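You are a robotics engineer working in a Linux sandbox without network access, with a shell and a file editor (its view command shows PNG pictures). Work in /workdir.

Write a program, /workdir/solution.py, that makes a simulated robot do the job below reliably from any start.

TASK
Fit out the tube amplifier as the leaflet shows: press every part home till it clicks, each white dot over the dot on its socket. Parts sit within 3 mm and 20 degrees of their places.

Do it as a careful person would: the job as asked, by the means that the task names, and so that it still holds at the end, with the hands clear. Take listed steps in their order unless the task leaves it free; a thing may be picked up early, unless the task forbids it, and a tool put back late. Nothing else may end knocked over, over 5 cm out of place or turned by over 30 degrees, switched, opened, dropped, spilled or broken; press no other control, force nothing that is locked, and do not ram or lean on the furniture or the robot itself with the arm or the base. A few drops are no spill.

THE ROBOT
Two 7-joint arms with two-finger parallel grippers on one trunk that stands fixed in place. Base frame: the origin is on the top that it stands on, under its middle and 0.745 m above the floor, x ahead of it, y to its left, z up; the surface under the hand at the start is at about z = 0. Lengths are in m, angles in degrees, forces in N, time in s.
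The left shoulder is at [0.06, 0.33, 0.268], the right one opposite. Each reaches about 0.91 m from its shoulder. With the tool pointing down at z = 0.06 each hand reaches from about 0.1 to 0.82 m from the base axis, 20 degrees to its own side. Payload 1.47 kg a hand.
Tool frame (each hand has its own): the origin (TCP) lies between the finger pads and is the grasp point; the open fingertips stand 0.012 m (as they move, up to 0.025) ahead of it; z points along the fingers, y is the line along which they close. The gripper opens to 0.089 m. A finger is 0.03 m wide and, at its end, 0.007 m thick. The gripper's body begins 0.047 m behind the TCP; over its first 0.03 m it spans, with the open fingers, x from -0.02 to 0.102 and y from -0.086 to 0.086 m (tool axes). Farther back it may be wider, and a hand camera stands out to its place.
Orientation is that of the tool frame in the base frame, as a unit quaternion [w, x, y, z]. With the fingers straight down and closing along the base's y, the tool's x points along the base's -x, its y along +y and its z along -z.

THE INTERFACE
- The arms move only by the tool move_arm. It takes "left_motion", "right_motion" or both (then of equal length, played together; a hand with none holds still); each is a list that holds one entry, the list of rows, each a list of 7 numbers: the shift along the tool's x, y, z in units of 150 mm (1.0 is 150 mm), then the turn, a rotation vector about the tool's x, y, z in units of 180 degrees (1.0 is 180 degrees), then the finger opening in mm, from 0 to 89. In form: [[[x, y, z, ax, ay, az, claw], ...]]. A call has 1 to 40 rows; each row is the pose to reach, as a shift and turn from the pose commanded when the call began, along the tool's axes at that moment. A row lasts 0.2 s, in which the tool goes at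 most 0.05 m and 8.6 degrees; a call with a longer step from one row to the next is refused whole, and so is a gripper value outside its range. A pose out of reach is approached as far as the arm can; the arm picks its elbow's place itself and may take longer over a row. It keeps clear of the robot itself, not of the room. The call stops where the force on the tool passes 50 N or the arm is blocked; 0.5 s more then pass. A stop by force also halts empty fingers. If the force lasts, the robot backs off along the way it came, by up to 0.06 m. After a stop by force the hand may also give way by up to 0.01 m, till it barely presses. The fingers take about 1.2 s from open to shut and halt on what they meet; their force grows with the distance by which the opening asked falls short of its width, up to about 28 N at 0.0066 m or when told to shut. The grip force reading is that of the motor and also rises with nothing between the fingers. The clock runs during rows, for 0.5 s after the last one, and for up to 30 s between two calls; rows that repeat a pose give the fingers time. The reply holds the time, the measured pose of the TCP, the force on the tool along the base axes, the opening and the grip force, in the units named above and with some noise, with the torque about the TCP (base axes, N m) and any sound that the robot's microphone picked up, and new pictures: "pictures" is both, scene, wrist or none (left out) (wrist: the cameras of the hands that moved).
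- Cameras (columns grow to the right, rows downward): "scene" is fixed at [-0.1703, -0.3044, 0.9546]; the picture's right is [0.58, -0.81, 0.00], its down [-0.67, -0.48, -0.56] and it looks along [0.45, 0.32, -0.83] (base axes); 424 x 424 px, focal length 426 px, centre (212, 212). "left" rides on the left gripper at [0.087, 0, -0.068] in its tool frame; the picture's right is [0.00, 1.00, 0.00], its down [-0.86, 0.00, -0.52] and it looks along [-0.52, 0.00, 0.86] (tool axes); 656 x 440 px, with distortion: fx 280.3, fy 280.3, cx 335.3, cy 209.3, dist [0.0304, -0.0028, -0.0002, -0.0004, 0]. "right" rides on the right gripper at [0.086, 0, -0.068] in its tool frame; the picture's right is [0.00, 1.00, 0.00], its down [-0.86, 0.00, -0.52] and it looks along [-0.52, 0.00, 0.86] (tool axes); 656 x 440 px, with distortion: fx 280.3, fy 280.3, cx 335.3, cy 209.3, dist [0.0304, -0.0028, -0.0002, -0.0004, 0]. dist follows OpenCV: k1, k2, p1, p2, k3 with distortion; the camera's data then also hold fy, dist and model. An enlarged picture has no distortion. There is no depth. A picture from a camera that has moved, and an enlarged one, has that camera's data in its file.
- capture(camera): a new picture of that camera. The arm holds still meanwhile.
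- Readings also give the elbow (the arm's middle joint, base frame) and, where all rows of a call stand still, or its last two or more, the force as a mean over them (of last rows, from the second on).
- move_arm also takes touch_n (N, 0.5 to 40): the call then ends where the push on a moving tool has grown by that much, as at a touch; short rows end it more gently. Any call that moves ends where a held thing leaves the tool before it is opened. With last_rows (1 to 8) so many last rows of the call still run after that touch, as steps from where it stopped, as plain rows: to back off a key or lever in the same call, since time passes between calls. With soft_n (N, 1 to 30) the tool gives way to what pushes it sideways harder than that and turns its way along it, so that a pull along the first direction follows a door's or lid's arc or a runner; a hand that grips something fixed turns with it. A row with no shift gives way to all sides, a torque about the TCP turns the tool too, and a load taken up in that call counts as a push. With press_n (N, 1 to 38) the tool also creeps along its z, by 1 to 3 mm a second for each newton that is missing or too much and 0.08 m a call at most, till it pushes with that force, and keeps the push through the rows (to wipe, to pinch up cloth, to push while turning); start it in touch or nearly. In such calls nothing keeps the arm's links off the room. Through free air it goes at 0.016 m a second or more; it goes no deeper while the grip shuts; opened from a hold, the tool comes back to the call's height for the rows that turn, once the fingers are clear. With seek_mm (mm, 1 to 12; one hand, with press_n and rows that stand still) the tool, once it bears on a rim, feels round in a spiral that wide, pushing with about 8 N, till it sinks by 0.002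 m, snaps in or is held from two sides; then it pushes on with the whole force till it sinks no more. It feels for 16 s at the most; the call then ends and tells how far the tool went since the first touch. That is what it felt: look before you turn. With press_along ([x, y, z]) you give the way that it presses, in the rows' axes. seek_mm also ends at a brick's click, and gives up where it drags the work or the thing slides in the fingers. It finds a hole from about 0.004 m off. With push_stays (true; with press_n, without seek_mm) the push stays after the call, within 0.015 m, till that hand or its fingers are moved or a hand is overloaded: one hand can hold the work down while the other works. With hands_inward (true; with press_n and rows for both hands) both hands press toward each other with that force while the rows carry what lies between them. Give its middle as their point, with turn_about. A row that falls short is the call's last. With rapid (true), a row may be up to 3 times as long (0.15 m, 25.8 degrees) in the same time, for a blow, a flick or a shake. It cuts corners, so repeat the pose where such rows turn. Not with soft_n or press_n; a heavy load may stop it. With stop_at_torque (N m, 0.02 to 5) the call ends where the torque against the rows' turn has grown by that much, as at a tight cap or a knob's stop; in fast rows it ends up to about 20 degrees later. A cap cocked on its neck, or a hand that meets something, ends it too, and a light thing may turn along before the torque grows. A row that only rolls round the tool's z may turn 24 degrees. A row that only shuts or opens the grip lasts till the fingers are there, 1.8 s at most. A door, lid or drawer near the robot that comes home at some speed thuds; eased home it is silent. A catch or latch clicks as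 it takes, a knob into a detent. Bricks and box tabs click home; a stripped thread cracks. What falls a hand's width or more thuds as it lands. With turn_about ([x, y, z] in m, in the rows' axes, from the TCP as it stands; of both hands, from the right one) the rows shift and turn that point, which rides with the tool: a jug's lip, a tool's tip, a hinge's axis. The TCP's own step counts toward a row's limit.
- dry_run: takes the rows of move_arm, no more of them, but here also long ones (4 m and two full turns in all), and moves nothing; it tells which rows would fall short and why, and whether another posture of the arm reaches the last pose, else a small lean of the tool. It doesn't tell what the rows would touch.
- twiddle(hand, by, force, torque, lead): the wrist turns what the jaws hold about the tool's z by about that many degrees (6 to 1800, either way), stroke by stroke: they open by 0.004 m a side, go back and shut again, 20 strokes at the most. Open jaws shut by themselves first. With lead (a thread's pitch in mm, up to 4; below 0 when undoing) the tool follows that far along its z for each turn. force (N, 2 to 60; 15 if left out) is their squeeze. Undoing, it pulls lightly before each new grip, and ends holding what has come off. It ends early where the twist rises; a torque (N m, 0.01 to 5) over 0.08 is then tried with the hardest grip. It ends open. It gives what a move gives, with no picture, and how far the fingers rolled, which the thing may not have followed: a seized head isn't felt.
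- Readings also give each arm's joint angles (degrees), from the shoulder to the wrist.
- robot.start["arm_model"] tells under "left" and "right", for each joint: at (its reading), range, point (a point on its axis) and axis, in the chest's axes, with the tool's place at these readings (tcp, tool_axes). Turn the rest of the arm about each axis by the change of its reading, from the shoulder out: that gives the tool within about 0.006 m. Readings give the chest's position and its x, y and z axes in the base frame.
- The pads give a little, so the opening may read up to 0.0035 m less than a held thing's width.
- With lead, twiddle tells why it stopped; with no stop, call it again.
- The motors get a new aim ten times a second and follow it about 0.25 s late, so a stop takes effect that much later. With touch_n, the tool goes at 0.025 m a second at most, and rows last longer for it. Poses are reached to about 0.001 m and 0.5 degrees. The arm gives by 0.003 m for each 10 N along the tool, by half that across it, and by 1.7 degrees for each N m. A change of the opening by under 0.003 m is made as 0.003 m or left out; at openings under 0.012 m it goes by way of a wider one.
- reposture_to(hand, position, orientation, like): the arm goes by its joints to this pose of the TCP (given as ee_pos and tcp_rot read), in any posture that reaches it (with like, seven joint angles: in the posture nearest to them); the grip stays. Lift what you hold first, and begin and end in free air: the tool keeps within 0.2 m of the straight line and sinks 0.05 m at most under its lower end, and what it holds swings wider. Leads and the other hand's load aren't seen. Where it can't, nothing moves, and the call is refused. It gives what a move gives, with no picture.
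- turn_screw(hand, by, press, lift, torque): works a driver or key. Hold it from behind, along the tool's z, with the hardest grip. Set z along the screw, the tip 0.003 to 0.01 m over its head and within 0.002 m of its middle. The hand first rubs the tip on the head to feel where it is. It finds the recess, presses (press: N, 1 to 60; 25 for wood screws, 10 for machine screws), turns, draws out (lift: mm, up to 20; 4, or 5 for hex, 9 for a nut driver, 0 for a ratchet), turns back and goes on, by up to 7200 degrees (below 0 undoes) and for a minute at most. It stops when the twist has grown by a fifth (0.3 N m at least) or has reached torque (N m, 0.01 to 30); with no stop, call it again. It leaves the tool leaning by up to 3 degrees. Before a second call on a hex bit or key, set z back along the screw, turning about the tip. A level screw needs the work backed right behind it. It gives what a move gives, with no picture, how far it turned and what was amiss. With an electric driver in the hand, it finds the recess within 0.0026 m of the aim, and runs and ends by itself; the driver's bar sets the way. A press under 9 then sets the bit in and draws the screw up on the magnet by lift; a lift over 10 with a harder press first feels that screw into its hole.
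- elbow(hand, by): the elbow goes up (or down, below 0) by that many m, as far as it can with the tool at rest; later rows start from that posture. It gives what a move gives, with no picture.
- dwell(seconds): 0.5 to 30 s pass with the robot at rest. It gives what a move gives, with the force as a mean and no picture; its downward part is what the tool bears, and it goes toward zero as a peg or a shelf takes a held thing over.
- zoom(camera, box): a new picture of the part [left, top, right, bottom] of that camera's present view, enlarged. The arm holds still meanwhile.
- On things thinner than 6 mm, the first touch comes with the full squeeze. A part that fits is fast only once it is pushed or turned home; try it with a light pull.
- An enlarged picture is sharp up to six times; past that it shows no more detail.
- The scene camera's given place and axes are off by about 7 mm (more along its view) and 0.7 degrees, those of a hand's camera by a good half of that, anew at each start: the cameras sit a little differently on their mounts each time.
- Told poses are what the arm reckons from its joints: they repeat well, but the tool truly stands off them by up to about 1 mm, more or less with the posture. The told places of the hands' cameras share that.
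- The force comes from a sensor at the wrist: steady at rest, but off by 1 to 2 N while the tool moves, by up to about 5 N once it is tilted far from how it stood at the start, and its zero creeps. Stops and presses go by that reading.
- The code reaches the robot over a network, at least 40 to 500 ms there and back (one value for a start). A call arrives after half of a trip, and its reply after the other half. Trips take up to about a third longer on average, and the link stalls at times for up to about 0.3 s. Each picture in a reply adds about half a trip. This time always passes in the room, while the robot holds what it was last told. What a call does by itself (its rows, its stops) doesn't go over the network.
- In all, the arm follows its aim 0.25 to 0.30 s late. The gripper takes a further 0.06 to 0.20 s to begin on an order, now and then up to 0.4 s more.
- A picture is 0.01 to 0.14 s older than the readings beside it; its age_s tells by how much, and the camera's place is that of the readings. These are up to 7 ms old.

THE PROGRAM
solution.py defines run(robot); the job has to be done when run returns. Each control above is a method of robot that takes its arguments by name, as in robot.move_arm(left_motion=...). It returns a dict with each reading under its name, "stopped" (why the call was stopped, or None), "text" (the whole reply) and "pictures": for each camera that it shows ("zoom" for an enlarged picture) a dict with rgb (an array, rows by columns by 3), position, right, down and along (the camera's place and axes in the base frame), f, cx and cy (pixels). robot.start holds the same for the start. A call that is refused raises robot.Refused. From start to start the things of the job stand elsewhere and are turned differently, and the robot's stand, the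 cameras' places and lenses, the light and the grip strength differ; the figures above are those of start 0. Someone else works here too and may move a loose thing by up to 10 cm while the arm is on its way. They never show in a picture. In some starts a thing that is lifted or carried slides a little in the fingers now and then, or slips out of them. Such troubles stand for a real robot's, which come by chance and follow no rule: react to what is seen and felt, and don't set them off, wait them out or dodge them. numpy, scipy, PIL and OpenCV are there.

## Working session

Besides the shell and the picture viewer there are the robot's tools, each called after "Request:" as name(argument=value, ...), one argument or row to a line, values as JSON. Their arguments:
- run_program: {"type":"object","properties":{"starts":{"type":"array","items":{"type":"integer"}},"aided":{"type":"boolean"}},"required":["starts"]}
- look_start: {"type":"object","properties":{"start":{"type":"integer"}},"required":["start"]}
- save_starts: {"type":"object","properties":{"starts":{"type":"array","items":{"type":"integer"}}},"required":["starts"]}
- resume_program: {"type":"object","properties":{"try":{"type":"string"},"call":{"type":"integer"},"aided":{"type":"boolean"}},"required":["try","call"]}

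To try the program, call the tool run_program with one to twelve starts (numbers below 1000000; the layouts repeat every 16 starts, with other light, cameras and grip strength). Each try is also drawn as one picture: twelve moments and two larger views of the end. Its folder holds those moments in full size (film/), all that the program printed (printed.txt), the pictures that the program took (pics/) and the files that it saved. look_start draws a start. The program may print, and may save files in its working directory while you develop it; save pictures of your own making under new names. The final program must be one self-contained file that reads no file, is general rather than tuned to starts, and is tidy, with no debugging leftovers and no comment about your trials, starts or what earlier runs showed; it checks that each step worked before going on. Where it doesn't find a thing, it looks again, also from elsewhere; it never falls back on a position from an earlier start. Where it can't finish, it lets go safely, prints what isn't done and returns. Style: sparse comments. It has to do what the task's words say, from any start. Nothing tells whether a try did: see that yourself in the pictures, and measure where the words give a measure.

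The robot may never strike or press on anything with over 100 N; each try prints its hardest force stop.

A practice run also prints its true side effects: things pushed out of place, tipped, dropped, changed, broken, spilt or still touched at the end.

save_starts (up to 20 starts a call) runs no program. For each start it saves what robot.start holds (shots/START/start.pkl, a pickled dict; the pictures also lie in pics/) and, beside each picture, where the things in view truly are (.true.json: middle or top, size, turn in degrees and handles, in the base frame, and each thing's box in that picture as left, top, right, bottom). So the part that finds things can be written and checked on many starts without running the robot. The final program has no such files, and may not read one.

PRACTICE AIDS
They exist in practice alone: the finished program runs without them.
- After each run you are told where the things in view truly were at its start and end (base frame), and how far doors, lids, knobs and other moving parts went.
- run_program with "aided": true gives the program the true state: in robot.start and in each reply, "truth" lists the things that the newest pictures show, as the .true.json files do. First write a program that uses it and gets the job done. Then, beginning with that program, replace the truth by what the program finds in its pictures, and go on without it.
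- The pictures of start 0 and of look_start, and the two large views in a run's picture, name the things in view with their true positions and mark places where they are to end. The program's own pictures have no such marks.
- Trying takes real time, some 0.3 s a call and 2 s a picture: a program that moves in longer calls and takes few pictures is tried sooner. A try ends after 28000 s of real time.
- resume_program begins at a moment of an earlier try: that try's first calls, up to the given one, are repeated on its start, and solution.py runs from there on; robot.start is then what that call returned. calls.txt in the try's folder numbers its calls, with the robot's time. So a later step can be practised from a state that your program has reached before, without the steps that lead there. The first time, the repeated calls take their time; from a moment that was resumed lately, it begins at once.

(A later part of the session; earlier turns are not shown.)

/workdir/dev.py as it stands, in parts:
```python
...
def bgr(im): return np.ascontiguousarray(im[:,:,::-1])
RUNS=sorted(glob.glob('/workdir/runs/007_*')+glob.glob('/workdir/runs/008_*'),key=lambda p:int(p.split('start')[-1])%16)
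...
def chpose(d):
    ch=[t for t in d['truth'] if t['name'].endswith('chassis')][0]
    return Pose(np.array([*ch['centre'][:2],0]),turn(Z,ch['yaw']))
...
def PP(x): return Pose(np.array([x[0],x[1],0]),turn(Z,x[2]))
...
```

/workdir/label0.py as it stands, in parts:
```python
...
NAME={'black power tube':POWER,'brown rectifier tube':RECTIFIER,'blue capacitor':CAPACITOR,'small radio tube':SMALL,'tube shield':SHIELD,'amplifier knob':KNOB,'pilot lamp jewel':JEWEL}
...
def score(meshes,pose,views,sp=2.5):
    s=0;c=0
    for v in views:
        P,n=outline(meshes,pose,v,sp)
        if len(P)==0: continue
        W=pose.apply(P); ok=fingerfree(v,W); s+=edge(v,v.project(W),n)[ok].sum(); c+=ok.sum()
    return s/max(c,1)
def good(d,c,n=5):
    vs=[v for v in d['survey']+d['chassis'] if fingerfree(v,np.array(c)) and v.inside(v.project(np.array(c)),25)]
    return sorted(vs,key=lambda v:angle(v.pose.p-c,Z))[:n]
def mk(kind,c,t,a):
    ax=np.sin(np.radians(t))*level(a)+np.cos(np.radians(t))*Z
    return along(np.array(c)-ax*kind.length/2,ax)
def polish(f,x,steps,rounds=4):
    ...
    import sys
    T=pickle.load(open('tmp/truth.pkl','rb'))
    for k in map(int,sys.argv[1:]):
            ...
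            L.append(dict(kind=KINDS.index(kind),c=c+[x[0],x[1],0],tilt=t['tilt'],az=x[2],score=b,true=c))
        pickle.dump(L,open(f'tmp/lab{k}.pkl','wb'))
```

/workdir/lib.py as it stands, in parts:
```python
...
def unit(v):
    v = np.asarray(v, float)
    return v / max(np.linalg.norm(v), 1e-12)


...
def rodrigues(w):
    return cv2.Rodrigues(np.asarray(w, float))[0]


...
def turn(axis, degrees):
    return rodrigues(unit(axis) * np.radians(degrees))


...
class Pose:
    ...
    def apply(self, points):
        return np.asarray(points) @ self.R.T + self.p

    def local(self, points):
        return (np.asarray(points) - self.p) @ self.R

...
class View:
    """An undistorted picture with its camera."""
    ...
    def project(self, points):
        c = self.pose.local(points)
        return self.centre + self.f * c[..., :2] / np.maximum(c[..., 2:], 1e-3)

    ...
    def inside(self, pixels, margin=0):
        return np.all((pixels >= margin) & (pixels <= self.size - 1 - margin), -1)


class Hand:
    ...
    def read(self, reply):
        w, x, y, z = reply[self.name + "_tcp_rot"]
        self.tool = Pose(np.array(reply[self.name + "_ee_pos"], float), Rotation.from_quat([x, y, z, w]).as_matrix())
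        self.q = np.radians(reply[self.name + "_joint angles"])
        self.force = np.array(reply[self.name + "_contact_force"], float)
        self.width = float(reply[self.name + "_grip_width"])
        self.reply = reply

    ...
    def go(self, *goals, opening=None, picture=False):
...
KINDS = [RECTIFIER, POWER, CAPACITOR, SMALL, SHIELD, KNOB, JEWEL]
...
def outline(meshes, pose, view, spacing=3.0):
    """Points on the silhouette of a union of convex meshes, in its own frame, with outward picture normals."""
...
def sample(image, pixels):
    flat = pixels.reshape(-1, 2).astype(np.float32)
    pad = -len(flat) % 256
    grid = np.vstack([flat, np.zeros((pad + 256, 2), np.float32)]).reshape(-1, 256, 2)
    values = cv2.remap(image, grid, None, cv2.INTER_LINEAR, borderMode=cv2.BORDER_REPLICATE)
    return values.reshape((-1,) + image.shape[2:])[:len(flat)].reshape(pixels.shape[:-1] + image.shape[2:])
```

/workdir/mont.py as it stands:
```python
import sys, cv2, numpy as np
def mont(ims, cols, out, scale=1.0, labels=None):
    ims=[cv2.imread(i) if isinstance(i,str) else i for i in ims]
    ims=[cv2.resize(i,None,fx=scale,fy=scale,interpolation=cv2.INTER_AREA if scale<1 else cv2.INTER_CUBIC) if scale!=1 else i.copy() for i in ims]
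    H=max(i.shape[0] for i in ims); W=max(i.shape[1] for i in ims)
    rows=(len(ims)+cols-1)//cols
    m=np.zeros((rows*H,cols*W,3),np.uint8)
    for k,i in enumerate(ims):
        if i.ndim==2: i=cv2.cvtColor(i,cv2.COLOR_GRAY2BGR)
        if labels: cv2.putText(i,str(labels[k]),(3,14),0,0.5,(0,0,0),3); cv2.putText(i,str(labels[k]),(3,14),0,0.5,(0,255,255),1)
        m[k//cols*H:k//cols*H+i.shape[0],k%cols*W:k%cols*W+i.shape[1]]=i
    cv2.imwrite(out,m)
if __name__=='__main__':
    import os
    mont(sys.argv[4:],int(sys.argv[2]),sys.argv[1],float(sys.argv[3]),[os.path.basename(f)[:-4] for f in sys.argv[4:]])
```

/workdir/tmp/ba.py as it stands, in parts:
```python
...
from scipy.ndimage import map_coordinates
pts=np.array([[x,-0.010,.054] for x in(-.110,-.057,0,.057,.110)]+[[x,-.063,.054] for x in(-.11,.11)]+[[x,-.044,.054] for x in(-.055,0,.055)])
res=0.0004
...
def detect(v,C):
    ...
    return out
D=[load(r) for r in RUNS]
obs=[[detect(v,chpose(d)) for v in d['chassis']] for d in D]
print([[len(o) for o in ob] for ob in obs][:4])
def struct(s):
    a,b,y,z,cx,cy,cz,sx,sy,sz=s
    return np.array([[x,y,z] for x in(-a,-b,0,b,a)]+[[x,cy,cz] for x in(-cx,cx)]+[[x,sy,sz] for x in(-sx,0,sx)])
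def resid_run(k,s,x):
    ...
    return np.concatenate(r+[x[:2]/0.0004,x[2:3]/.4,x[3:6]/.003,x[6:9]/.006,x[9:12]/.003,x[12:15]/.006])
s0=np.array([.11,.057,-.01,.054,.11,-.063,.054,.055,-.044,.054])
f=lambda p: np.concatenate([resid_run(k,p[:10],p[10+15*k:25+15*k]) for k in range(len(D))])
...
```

```bash
cd /workdir
cat >> dev.py <<'E'
def mkview(d):
    v=View.__new__(View); v.__dict__.update(d); v.told=Pose(*d['told']); v.pose=v.told; v.tool=Pose(*d['tool']); v.cache={}
    if 'jpg' in d: v.rgb=cv2.imdecode(d['jpg'],1)
    return v
def load(path):
    d=pickle.load(open(path+'/data.pkl','rb'))
    for k in ('survey','chassis','close'): d[k]=[mkview(x) for x in d.get(k,[])]
    return d
RUNS+=sorted(glob.glob('/workdir/runs/015_*')+glob.glob('/workdir/runs/016_*'),key=lambda p:int(p.split('start')[-1])%16)
def loadc(r):
    d=load(r); x=pickle.load(open('/workdir/tmp/calib.pkl','rb'))[r]
    for v in d['survey']+d['chassis']+d['close']:
        t=x[3:9] if v.hand=='left' else x[9:15]
        v.pose=v.told@Pose(t[:3],rodrigues(t[3:]))
    C0=chpose(d); d['C']=Pose(C0.p+[x[0],x[1],0],C0.R@turn(Z,x[2])); return d
def hull(im,v,pts,col=(0,255,0)):
    c=v.pose.local(pts); pts=pts[c[:,2]>.005]
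    if len(pts)<3: return
    h=cv2.convexHull((np.clip(v.project(pts),-5000,5000)*16).astype(np.int32)); cv2.polylines(im,[h],True,col,1,cv2.LINE_AA,4)
E
python3 - <<'E'
s=open('/workdir/tmp/ba.py').read()
a=s.index('D=[load(r)'); b=s.index('def struct'); c=s.index('s0=np.array')
t=s[:a].replace('[x,-0.010,.054] for x in(-.110,-.057,0,.057,.110)','[x,-0.0066,.054] for x in(-.108,-.056,0,.056,.108)').replace('-.063','-.0585').replace('-.044','-.040')
t+='D={};obs={}\n'+s[b:c]+'''
s0=np.array([.108,.056,-.0066,.0542,.11,-.0586,.0542,.055,-.040,.054])
out={}
for k,r in enumerate(RUNS):
    D={k:load(r)}; obs={k:[detect(v,chpose(D[k])) for v in D[k]['chassis']]}
    x=least_squares(lambda x:resid_run(k,s0,x),np.zeros(15),loss='soft_l1',x_scale=[1e-3,1e-3,.1]+[1e-3]*12).x
    e=resid_run(k,s0,x)[:-15]*.3; out[r]=x
    if k>=16: print(r[-7:],sum(map(len,obs[k])),np.round(x[:2]*1000,1),np.round(x[2],2),np.round(x[3:6]*1000,1),np.round(np.degrees(x[6:9]),1),np.round(x[9:12]*1000,1),np.round(np.degrees(x[12:15]),1),'rms',round(np.sqrt(np.mean(e**2)),2),round(np.abs(e).max(),1))
pickle.dump(out,open('tmp/calib.pkl','wb'))
'''
open('/workdir/tmp/ba2.py','w').write(t)
E
python3 tmp/ba2.py
cat > tmp/grip.py <<'E'
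import sys; sys.path.insert(0,'/workdir')
from dev import *
def prism(outline,x0,x1): return np.array([[x,y,z] for x in (x0,x1) for y,z in outline])
def gripper(w):
    s=(w/2-.009)/.055; c=np.sqrt(1-s*s); h=w/2; tip=.055*c-.030
    half=[prism([(h,tip),(h+.007,tip),(h+.011,tip-.036),(h,tip-.036)],-.015,.015),
          prism([(h+.002,tip-.036),(h+.011,tip-.036),(h+.033,tip-.058),(h+.026,tip-.068),(h+.004,tip-.05)],-.012,.012),
          prism([(h+.004,tip-.045),(h+.033,tip-.056),(h+.036,tip-.075),(.045,-.1),(.014,-.076)],-.015,.015)]
    body=[prism([(-.03,-.047),(.03,-.047),(.05,-.08),(.05,-.13),(-.05,-.13),(-.05,-.08)],-.02,.02),
          np.array([[.04*np.cos(a),.04*np.sin(a),z] for a in np.arange(16)*np.pi/8 for z in (-.1,-.25)]),
          prism([(-.022,-.055),(.022,-.055),(.022,-.1),(-.022,-.1)],.065,.102)]
    return half+[m*[1,-1,1] for m in half]+body
if __name__=='__main__':
    P=[mkview(x) for x in pickle.load(open('runs/010_start0/pics.pkl','rb'))]
    x=pickle.load(open('tmp/calib.pkl','rb'))[RUNS[0]]
    for v in P:
        t=x[3:9] if v.hand=='left' else x[9:15]; v.pose=v.told@Pose(t[:3],rodrigues(t[3:]))
    ims=[]
    for i,o in ((2,1),(3,1),(4,3),(5,None)):
        v=P[i]; im=bgr((255*(v.rgb/255)**.6).astype(np.uint8))
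        for m in gripper(v.opening)[:7]: hull(im,v,v.tool.apply(m))
        if o is not None:
            for m in gripper(P[o].opening if i!=4 else .0375): hull(im,v,P[o].tool.apply(m),(0,0,255))
        ims.append(im)
    mont(ims,2,'tmp/m.png',1.2)
E
python3 tmp/grip.py
```

```text
start32 57 [-0.2  0.3] -0.69 [-0.7 -1.1  1.3] [ 0.6  0.1 -0.2] [ 3.2 -3.5 -7. ] [ 0.1 -0.4 -0.1] rms 0.36 0.9
start33 57 [-0.9  0.3] 0.51 [ 3.1 -1.4  4.3] [-0.4  0.5 -0. ] [ 0.7 -0.3  0.1] [-0.1  0.5 -0.2] rms 0.95 2.6
start34 58 [ 0.3 -0.1] -0.2 [ 2.  -2.2  3.3] [-0.4 -0.2  0.4] [1.5 0.5 2.6] [-0.3  0.1  0.1] rms 0.46 1.3
start35 56 [-0.1  0.3] 0.12 [-2.1 -2.2  0.5] [-0.8  0.8  0.5] [-1.4 -1.7  0.1] [0.8 0.4 0.1] rms 0.68 1.7
start36 50 [0.1 0. ] -0.08 [-3.8 -5.5 -4.1] [-0.5  0.   0.2] [1.7 3.8 8.4] [0.2 0.5 0.1] rms 0.39 1.4
start37 47 [ 0.2 -0.3] 0.14 [-0.7 -4.3  6.1] [-0.2 -1.2  0.2] [-3.  -1.   2.4] [-0.4 -0.   0.1] rms 0.56 2.2
start38 51 [0.9 0.6] -0.03 [-0.  -3.   5.8] [-1.2 -0.4  0.2] [ 1.  -4.4 -0.2] [-0.5  0.   0.2] rms 0.49 1.5
start39 49 [-0.3  0.1] 0.57 [ 1.9 -2.8  7.4] [ 0.1  0.4 -0.1] [ 0.7 -4.1 -0.2] [ 0.2 -0.5 -0.4] rms 0.46 1.8
start40 53 [-0.  -0.2] -0.12 [-3.3 -2.2 -6.8] [-0.1  0.6  0.1] [-3.3  1.   1.6] [0.2 0.7 0. ] rms 0.44 1.1
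start41 46 [ 0.5 -0.1] 0.22 [ 1.  -0.2 -0.3] [ 0.1 -0.2 -0.2] [  1.2  -1.2 -11.4] [-0.2  0.3  0.3] rms 0.4 1.7
start42 60 [ 0.3 -0.1] 0.35 [-0.6 -4.3 -7.1] [ 0.2 -0.   0.2] [ 5.7  5.5 -3. ] [ 0.5 -0.2 -0.2] rms 0.5 1.4
start43 55 [0.3 0.4] -0.04 [-0.2 -3.3  1.2] [ 0.1 -0.1 -0.2] [-1.4 -3.   0.4] [-0.2 -0.2 -0.1] rms 0.5 1.2
start44 28 [ 1.  -0.2] -0.08 [ 0.2 -6.6  6.3] [-0.7  0.   0.2] [-1.  -2.9  9.9] [-0.4  0.1 -0.2] rms 0.55 2.0
start45 49 [-0.3  0.8] -0.24 [-3.1 -6.6 -3.2] [-0.8  0.3 -0.1] [1.2 7.  7.8] [ 2.2  0.1 -0.2] rms 0.64 2.0
start46 44 [0.3 0.9] 0.74 [-1.3  0.4 10.9] [-0.5 -0.8 -0.3] [ 1.5 -0.8  0.6] [-0.3 -0.2  0. ] rms 0.4 1.5
start47 54 [-0.2 -0.3] 0.46 [ 2.3 -1.7  2.4] [ 1.  -0.   0.1] [ 1.9 -1.5 -5.7] [ 0.6 -0.1  0.1] rms 0.77 2.1
```

View /workdir/tmp/m.png

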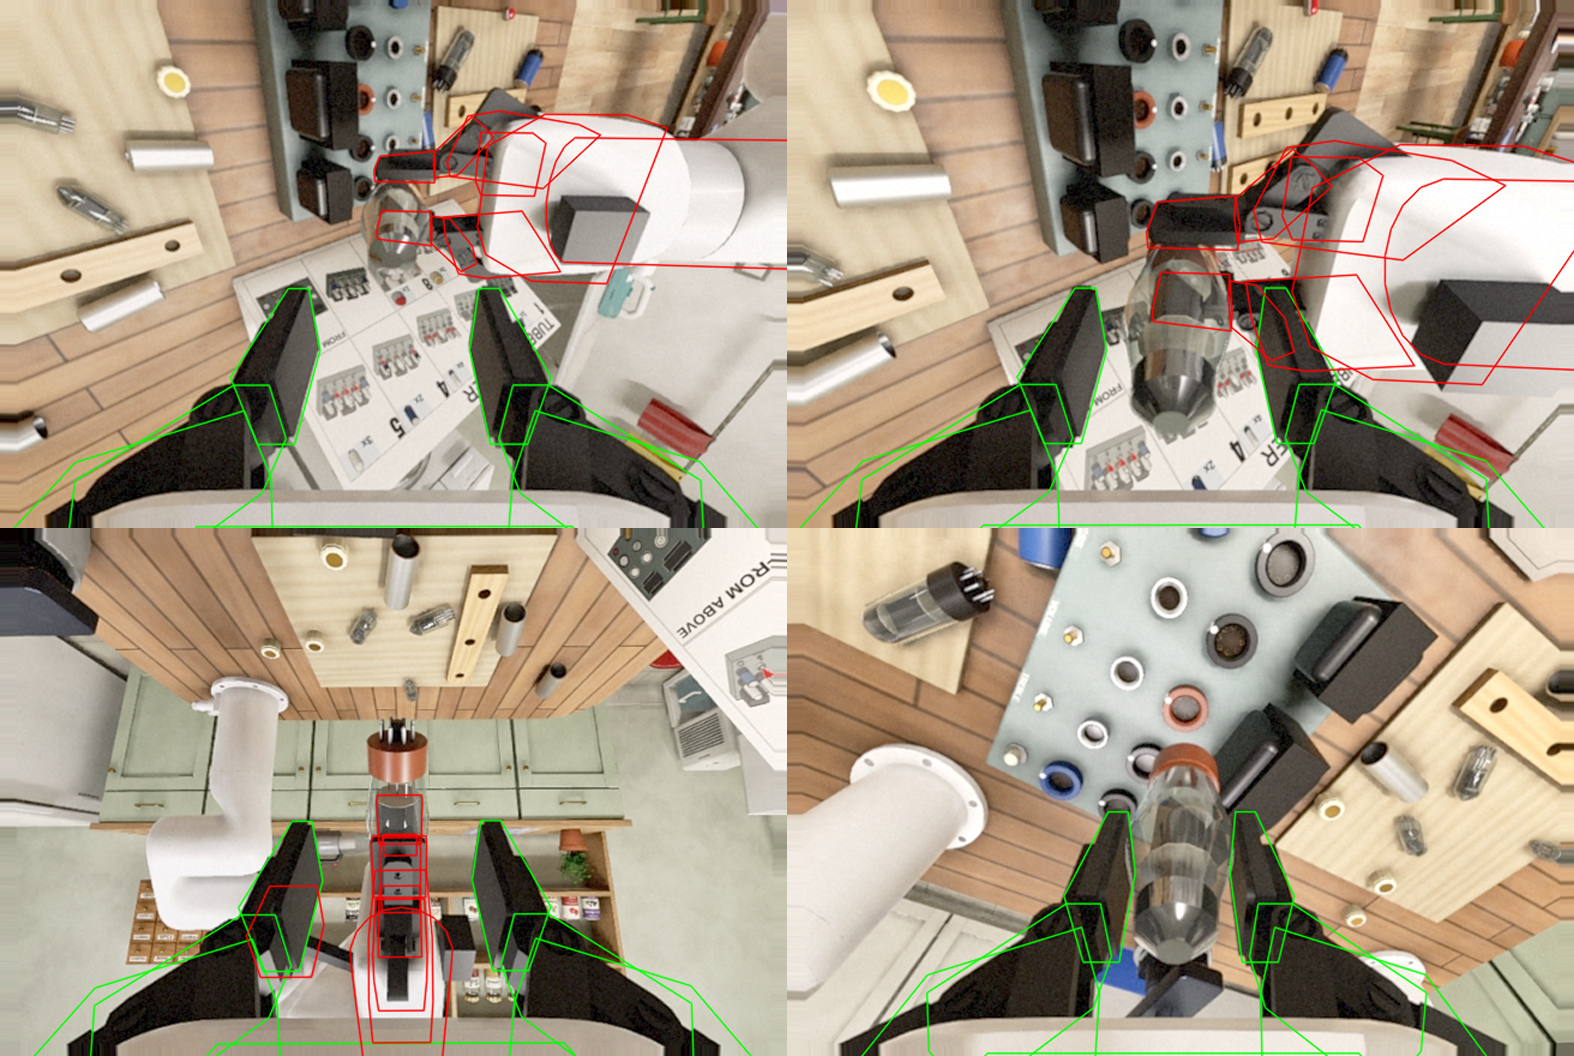

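```bash
cd /workdir && cat > tmp/carve.py <<'E'
import sys; sys.path.insert(0,'/workdir')
from dev import *
xs=np.arange(-.14,.14,.001); ys=np.arange(.03,.115,.001); zs=np.arange(.043,.125,.002)
G=np.stack(np.meshgrid(xs,ys,zs,indexing='ij'),-1).astype(np.float32)
acc=np.zeros(G.shape[:3]); cnt=np.zeros(G.shape[:3])
for r in RUNS[16::2]+RUNS[0:16:3]:
    d=loadc(r); W=d['C'].apply(G.reshape(-1,3))
    for v in d['survey']+d['close'][::2]:
        if np.linalg.norm(v.pose.p[:2]-d['C'].p[:2])>.36: continue
        u=v.project(W); ok=v.inside(u,3)&(u[:,1]<250)
        if ok.mean()<.3: continue
        g=cv2.medianBlur(v.rgb.max(-1),3); b=sample((g>75).astype(np.float32),u)
        acc+=(b*ok).reshape(acc.shape); cnt+=ok.reshape(acc.shape)
m=1-acc/np.maximum(cnt,1)
sl=lambda a:(np.clip((a-.3)/.6,0,1)*255).astype(np.uint8)
ims=[cv2.resize(sl(m[:,:,k].T[::-1]),None,fx=3,fy=3) for k in (8,20,26)]
ims.append(cv2.resize(sl(m[:,42,:].T[::-1]),None,fx=3,fy=6))
ims.append(np.hstack([cv2.resize(sl(m[i].T[::-1]),None,fx=3,fy=6) for i in (47,140,233)]))
mont(ims,2,'tmp/m.png',1,['z.059','z.083','z.095','y.072','x'])
E
python3 tmp/carve.py
```

```text
(no output)
```

View /workdir/tmp/m.png

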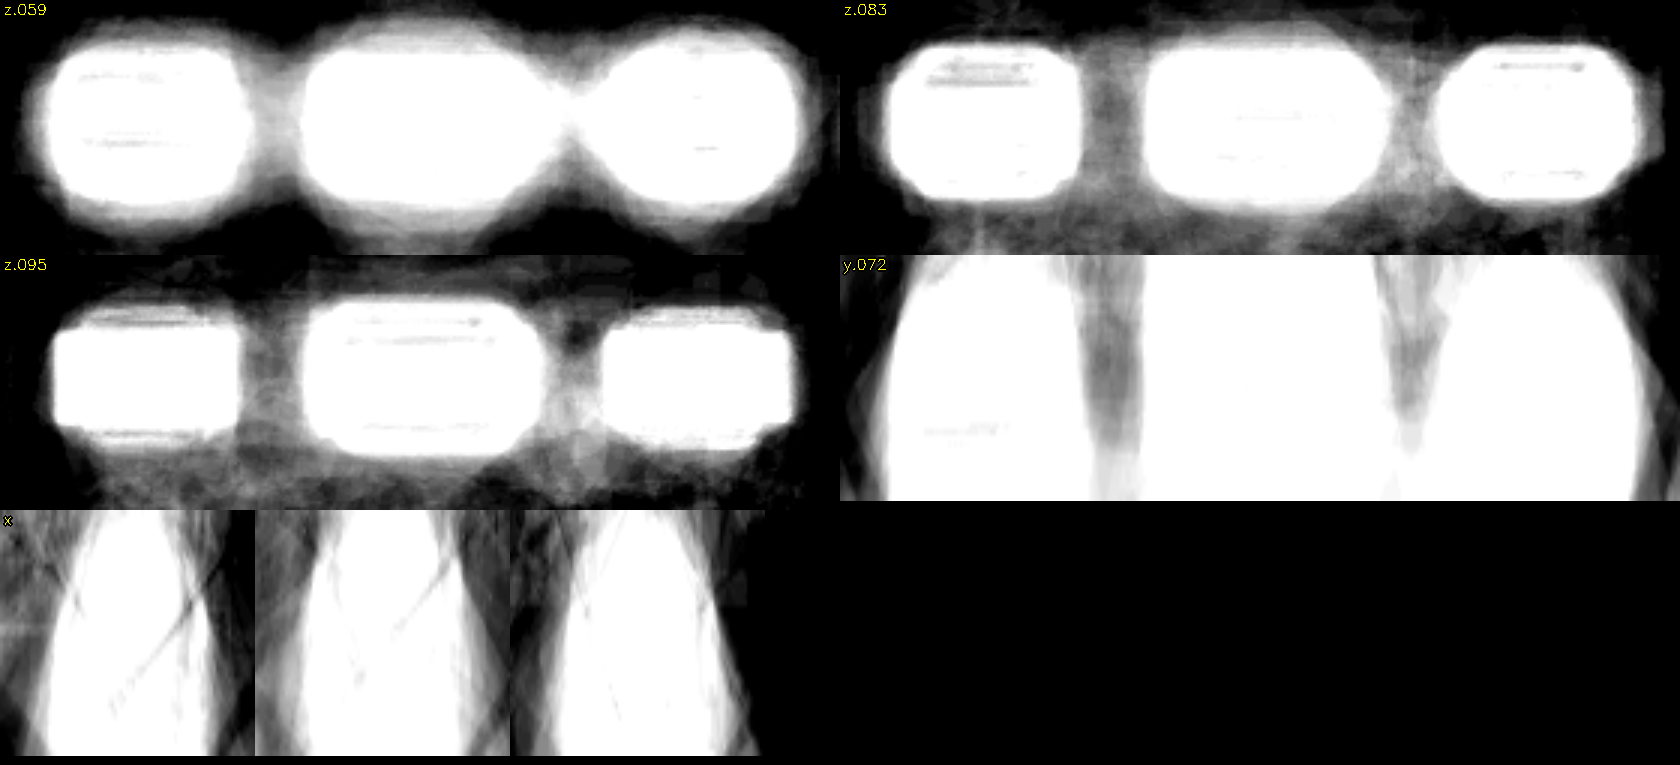

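```bash
cd /workdir && cat > label1.py <<'E'
from label0 import *
import sys
T0=pickle.load(open('tmp/truth.pkl','rb'))
for k in map(int,sys.argv[1:]):
    a,b=loadc(RUNS[k]),loadc(RUNS[k+16]); d={'survey':a['survey']+b['survey']+b['close'],'chassis':a['chassis']+b['chassis']}
    T=[]
    for t in b['truth']+T0[k]:
        if not any(t['name']==o['name'] and np.linalg.norm(np.subtract(t['centre'],o['centre']))<.008 for o in T): T.append(t)
    L=[]
    for t in T:
        if t['name'] not in NAME: continue
        kind=NAME[t['name']]; c=np.array(t['centre']); vs=good(d,c,9)
        A=np.arange(0,360,4.) if t['tilt']>3 else [0.]
        sc=[score(kind.meshes,mk(kind,c,t['tilt'],a),vs[:6]) for a in A]; az=A[int(np.argmax(sc))]
        x,s=polish(lambda x:score(kind.meshes,mk(kind,c+[x[0],x[1],0],t['tilt'],x[2]),vs)-.02*(x[0]**2+x[1]**2)*1e6,[0,0,az],[.0006,.0006,2],3)
        L.append(dict(kind=KINDS.index(kind),c=c+[x[0],x[1],0],tilt=t['tilt'],az=x[2],score=s,true=c,yaw=t['yaw']))
    pickle.dump(L,open(f'tmp/lab{k}.pkl','wb')); pickle.dump(T,open(f'tmp/T{k}.pkl','wb'))
    print(k,np.bincount([l['kind'] for l in L],minlength=7),[(t['name'][:6]+t['name'][-5:],t['centre'][:2],t['yaw']) for t in T if t['name'] not in NAME and 'chassis' not in t['name']])
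E
export OMP_NUM_THREADS=1; (python3 label1.py 0 1 2 3 4 5 6 7 > tmp/a.txt & python3 label1.py 8 9 10 11 12 13 14 15 > tmp/b.txt; wait); cat tmp/a.txt tmp/b.txt
```

```text
0 [1 4 2 3 3 3 1] []
1 [1 4 2 3 3 3 1] []
2 [1 4 2 3 3 2 1] []
3 [1 4 2 3 3 2 1] []
4 [1 4 2 3 3 3 1] []
5 [1 4 2 3 3 2 0] []
6 [1 4 2 3 3 3 1] []
7 [1 4 2 3 3 3 1] [('tube aaflet', [0.552, 0.0], -90.0)]
8 [1 4 2 3 3 3 1] [('tube aaflet', [0.545, -0.05], -90.0), ('secondboard', [0.288, -0.354], -90.0)]
9 [1 4 2 3 3 3 1] []
10 [1 4 2 3 3 3 1] [('tube aaflet', [0.545, 0.0], -90.0), ('secondboard', [0.285, -0.305], -90.0), ('first board', [0.285, 0.305], -90.0)]
11 [1 4 2 3 3 2 1] []
12 [1 4 2 3 3 2 0] []
13 [1 4 2 3 3 2 0] []
14 [1 4 2 3 3 2 0] []
15 [1 4 2 3 3 2 0] []
```

```bash
cd /workdir && cat > tmp/miss.py <<'E'
import sys; sys.path.insert(0,'/workdir')
from dev import *
import warnings; warnings.simplefilter('ignore')
ims=[];lab=[]
for k in (2,3,5,11,12,13,14,15):
    a,b=loadc(RUNS[k]),loadc(RUNS[k+16]); acc=[]
    for v in a['survey']+b['survey']:
        img=v.rgb.astype(np.float32); img[250:]=np.nan; img[:2]=np.nan; img[:,:2]=np.nan; img[:,-2:]=np.nan
        xs=np.arange(-.7,.55,.001); ys=np.arange(.32,0.06,-.001)
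        g=np.stack([*np.meshgrid(xs,ys),np.full((len(ys),len(xs)),.016)],-1)
        u=v.project(PP([0,0,-90]).apply(g)).astype(np.float32)
        acc.append(cv2.remap(img,u[...,0],u[...,1],cv2.INTER_LINEAR,borderValue=(np.nan,)*3))
    im=bgr(np.nan_to_num(np.nanmedian(acc,0)).astype(np.uint8))
    for l in pickle.load(open(f'tmp/lab{k}.pkl','rb')):
        cv2.circle(im,(int((.7-l['c'][1])*1000),int((.32-l['c'][0])*1000)),3,(0,255,0),-1)
    ims.append(im[:200]); lab.append(k)
mont(ims,1,'tmp/m.png',1,lab)
E
python3 tmp/miss.py
```

```text
(no output)
```

View /workdir/tmp/m.png

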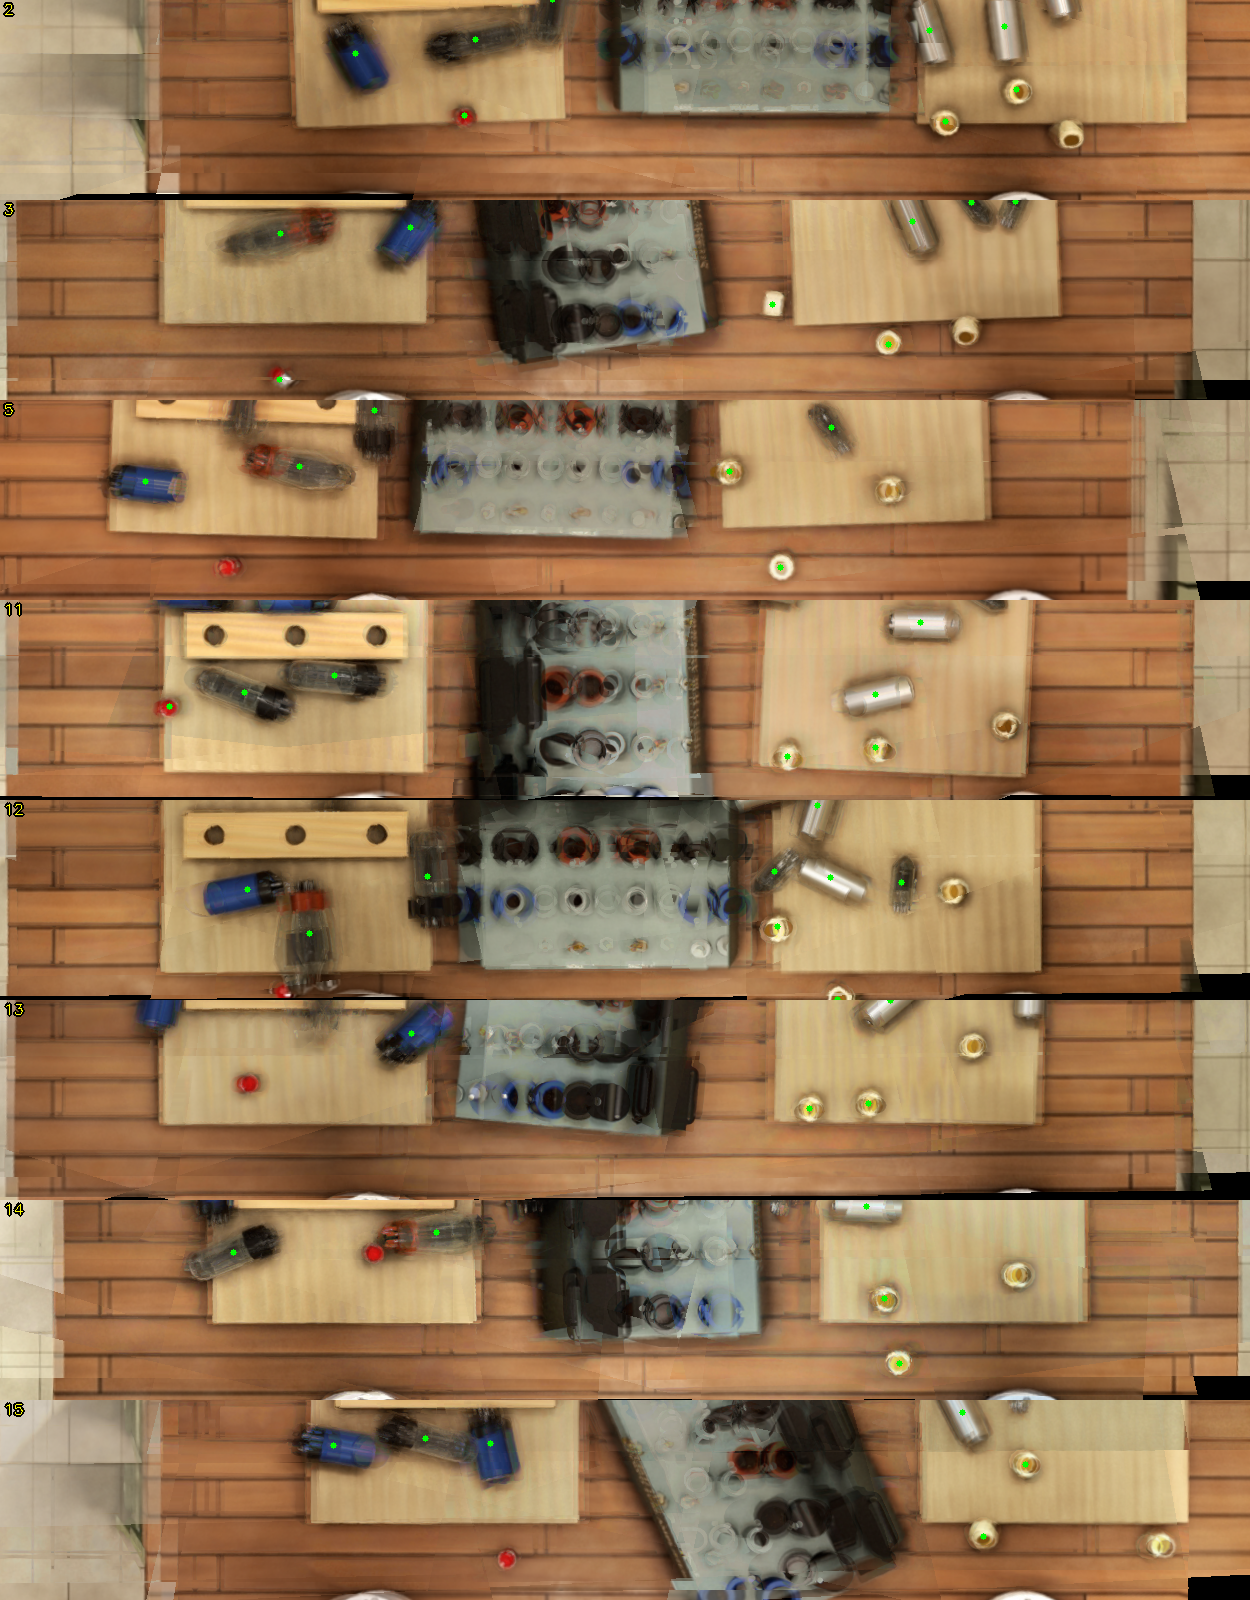

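```bash
cd /workdir && cat > tmp/add.py <<'E'
import sys; sys.path.insert(0,'/workdir')
from label0 import *
ADD={2:[(5,.185,-.370,.014,33,180)],3:[(5,.188,-.266,.014,33,180),(6,.141,.42,.0095,90,45)],5:[(6,.153,.472,.009,0,0),(5,.231,-.191,.019,0,0)],11:[(5,.195,-.306,.019,0,0)],
12:[(5,.230,-.254,.019,0,0),(6,.128,.413,.0095,90,90)],13:[(6,.237,.452,.019,0,0),(5,.275,-.272,.019,0,0)],14:[(6,.267,.327,.019,0,0),(5,.246,-.317,.019,0,0)],15:[(6,.162,.193,.009,0,0),(5,.175,-.46,.009,0,0)]}
for k,items in ADD.items():
    a,b=loadc(RUNS[k]),loadc(RUNS[k+16]); d={'survey':a['survey']+b['survey']+b['close'],'chassis':a['chassis']+b['chassis']}
    L=pickle.load(open(f'tmp/lab{k}.pkl','rb'))
    for kd,x,y,z,t,az in items:
        c=np.array([x,y,z]); kind=KINDS[kd]; vs=good(d,c,8)
        L=[l for l in L if np.linalg.norm(l['c']-c)>.01]
        f=lambda x:score(kind.meshes,mk(kind,c+[x[0],x[1],0],t,x[2]),vs)
        p,s=max((polish(f,[dx,dy,az],[.0015,.0015,10],3) for dx,dy in((0,0),(.002,.002),(-.002,-.002))),key=lambda r:r[1])
        L.append(dict(kind=kd,c=c+[p[0],p[1],0],tilt=t,az=p[2],score=s,true=c+[p[0],p[1],0],yaw=0))
    pickle.dump(L,open(f'tmp/lab{k}.pkl','wb'))
E
cat > tmp/showlab.py <<'E'
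import sys; sys.path.insert(0,'/workdir')
from label0 import *
kinds=eval(sys.argv[1]); S=int(sys.argv[2]); ims=[];lab=[]
for k in range(16):
    a,b=loadc(RUNS[k]),loadc(RUNS[k+16]); d={'survey':a['survey']+b['survey']+b['close'],'chassis':a['chassis']+b['chassis']}
    for i,l in enumerate(pickle.load(open(f'tmp/lab{k}.pkl','rb'))):
        if l['kind'] not in kinds or (l['kind']>4 and l['tilt']<3 and len(sys.argv)>3): continue
        kind=KINDS[l['kind']]; P=mk(kind,l['c'],l['tilt'],l['az']); vs=good(d,l['c'],12)
        v=max(vs,key=lambda v:min(v.f/np.linalg.norm(v.pose.p-l['c']),1500)*(1+2*(l['kind']==4)*abs(unit(v.pose.p-l['c'])@P.axis)))
        u=v.project(l['c']); r=(kind.length/2+.01)*v.f/v.pose.local(l['c'])[2]; s=S/2/r
        im=bgr(cv2.warpAffine(v.rgb,np.array([[s,0,S/2-s*u[0]],[0,s,S/2-s*u[1]]]),(S,S),flags=cv2.INTER_CUBIC))
        q,_=outline(kind.meshes,P,v,6/s)
        for p in (v.project(P.apply(q))-u)*s+S/2: im[int(np.clip(p[1]+.5,0,S-1)),int(np.clip(p[0]+.5,0,S-1))]=(0,255,0)
        p=(v.project(P.p)-u)*s+S/2; cv2.circle(im,(int(p[0]),int(p[1])),2,(255,0,255),-1)
        ims.append(im); lab.append(f'{k}.{i}')
mont(ims,1560//S,'tmp/m.png',1,lab)
E
python3 tmp/add.py; python3 tmp/showlab.py "[0,1,2,3]" 110
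```

```text
(no output)
```

View /workdir/tmp/m.png

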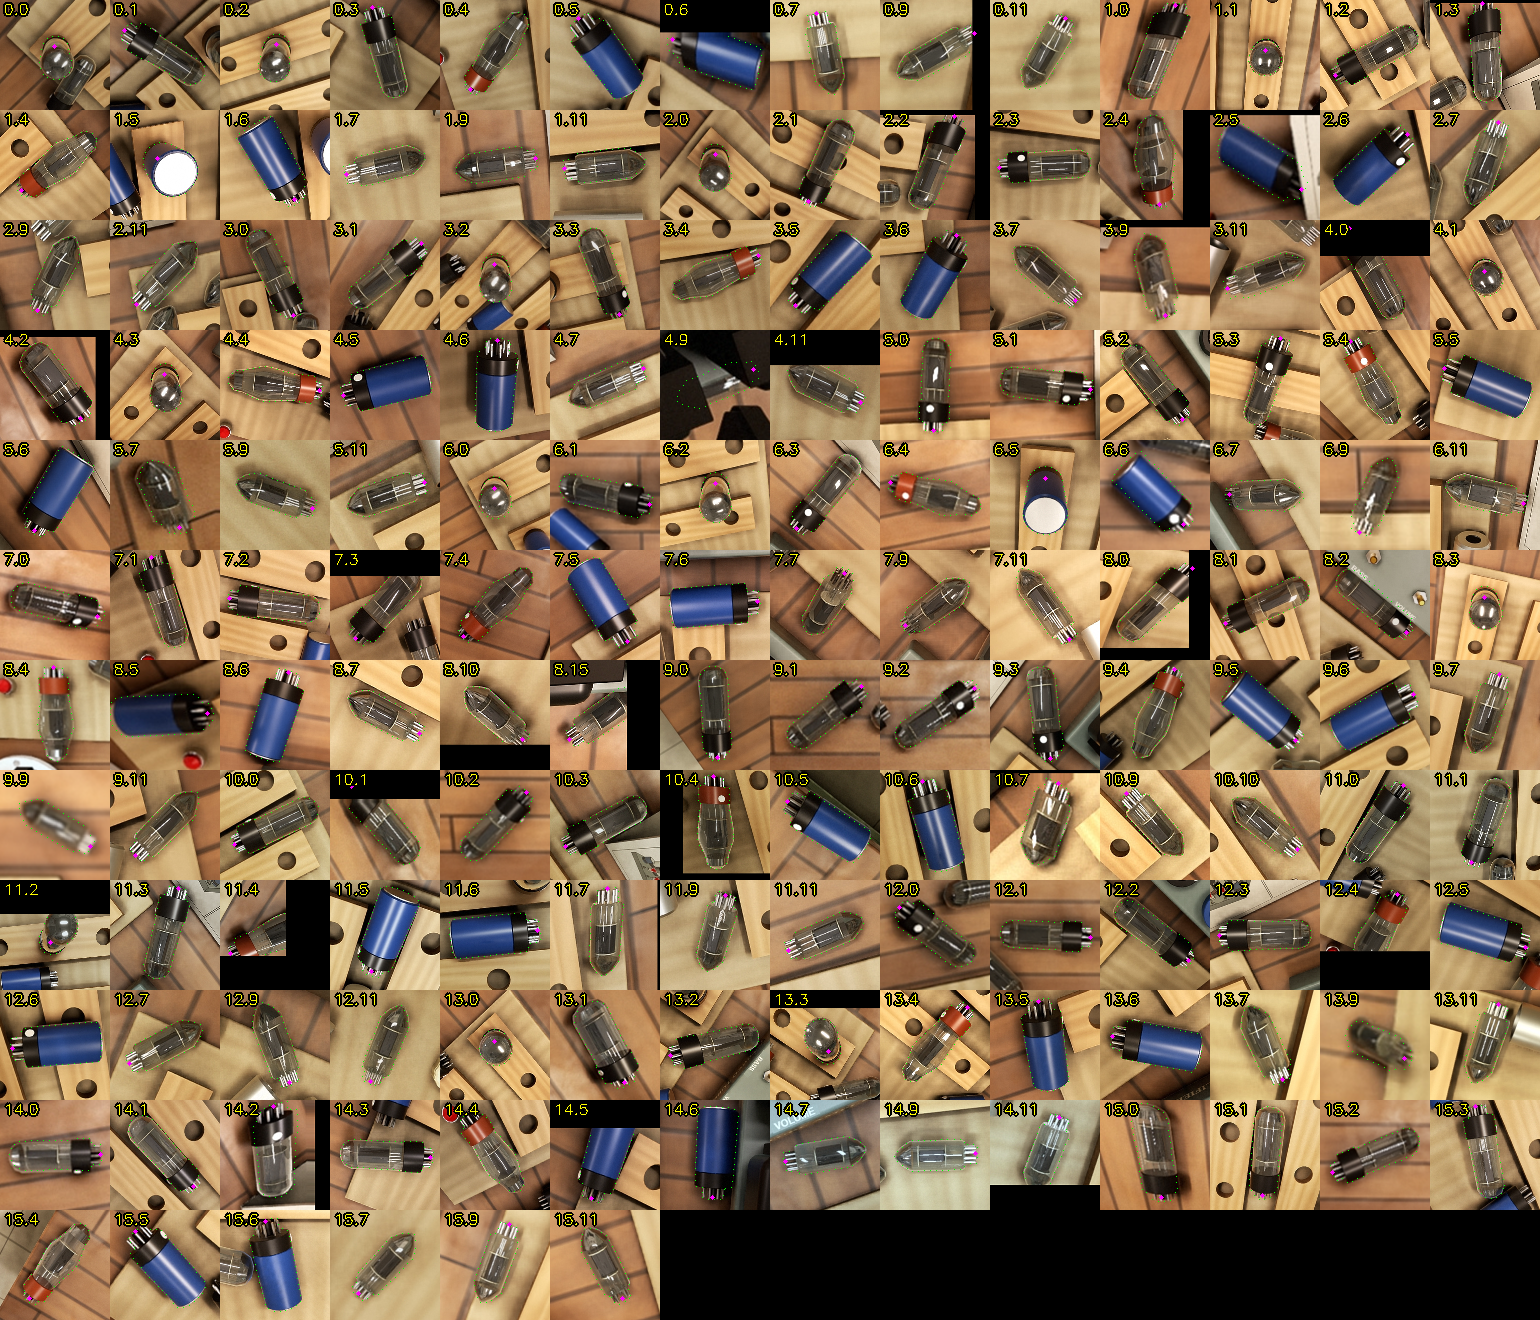

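```bash
cd /workdir && python3 tmp/showlab.py "[4,5,6]" 130
```

```text
(no output)
```

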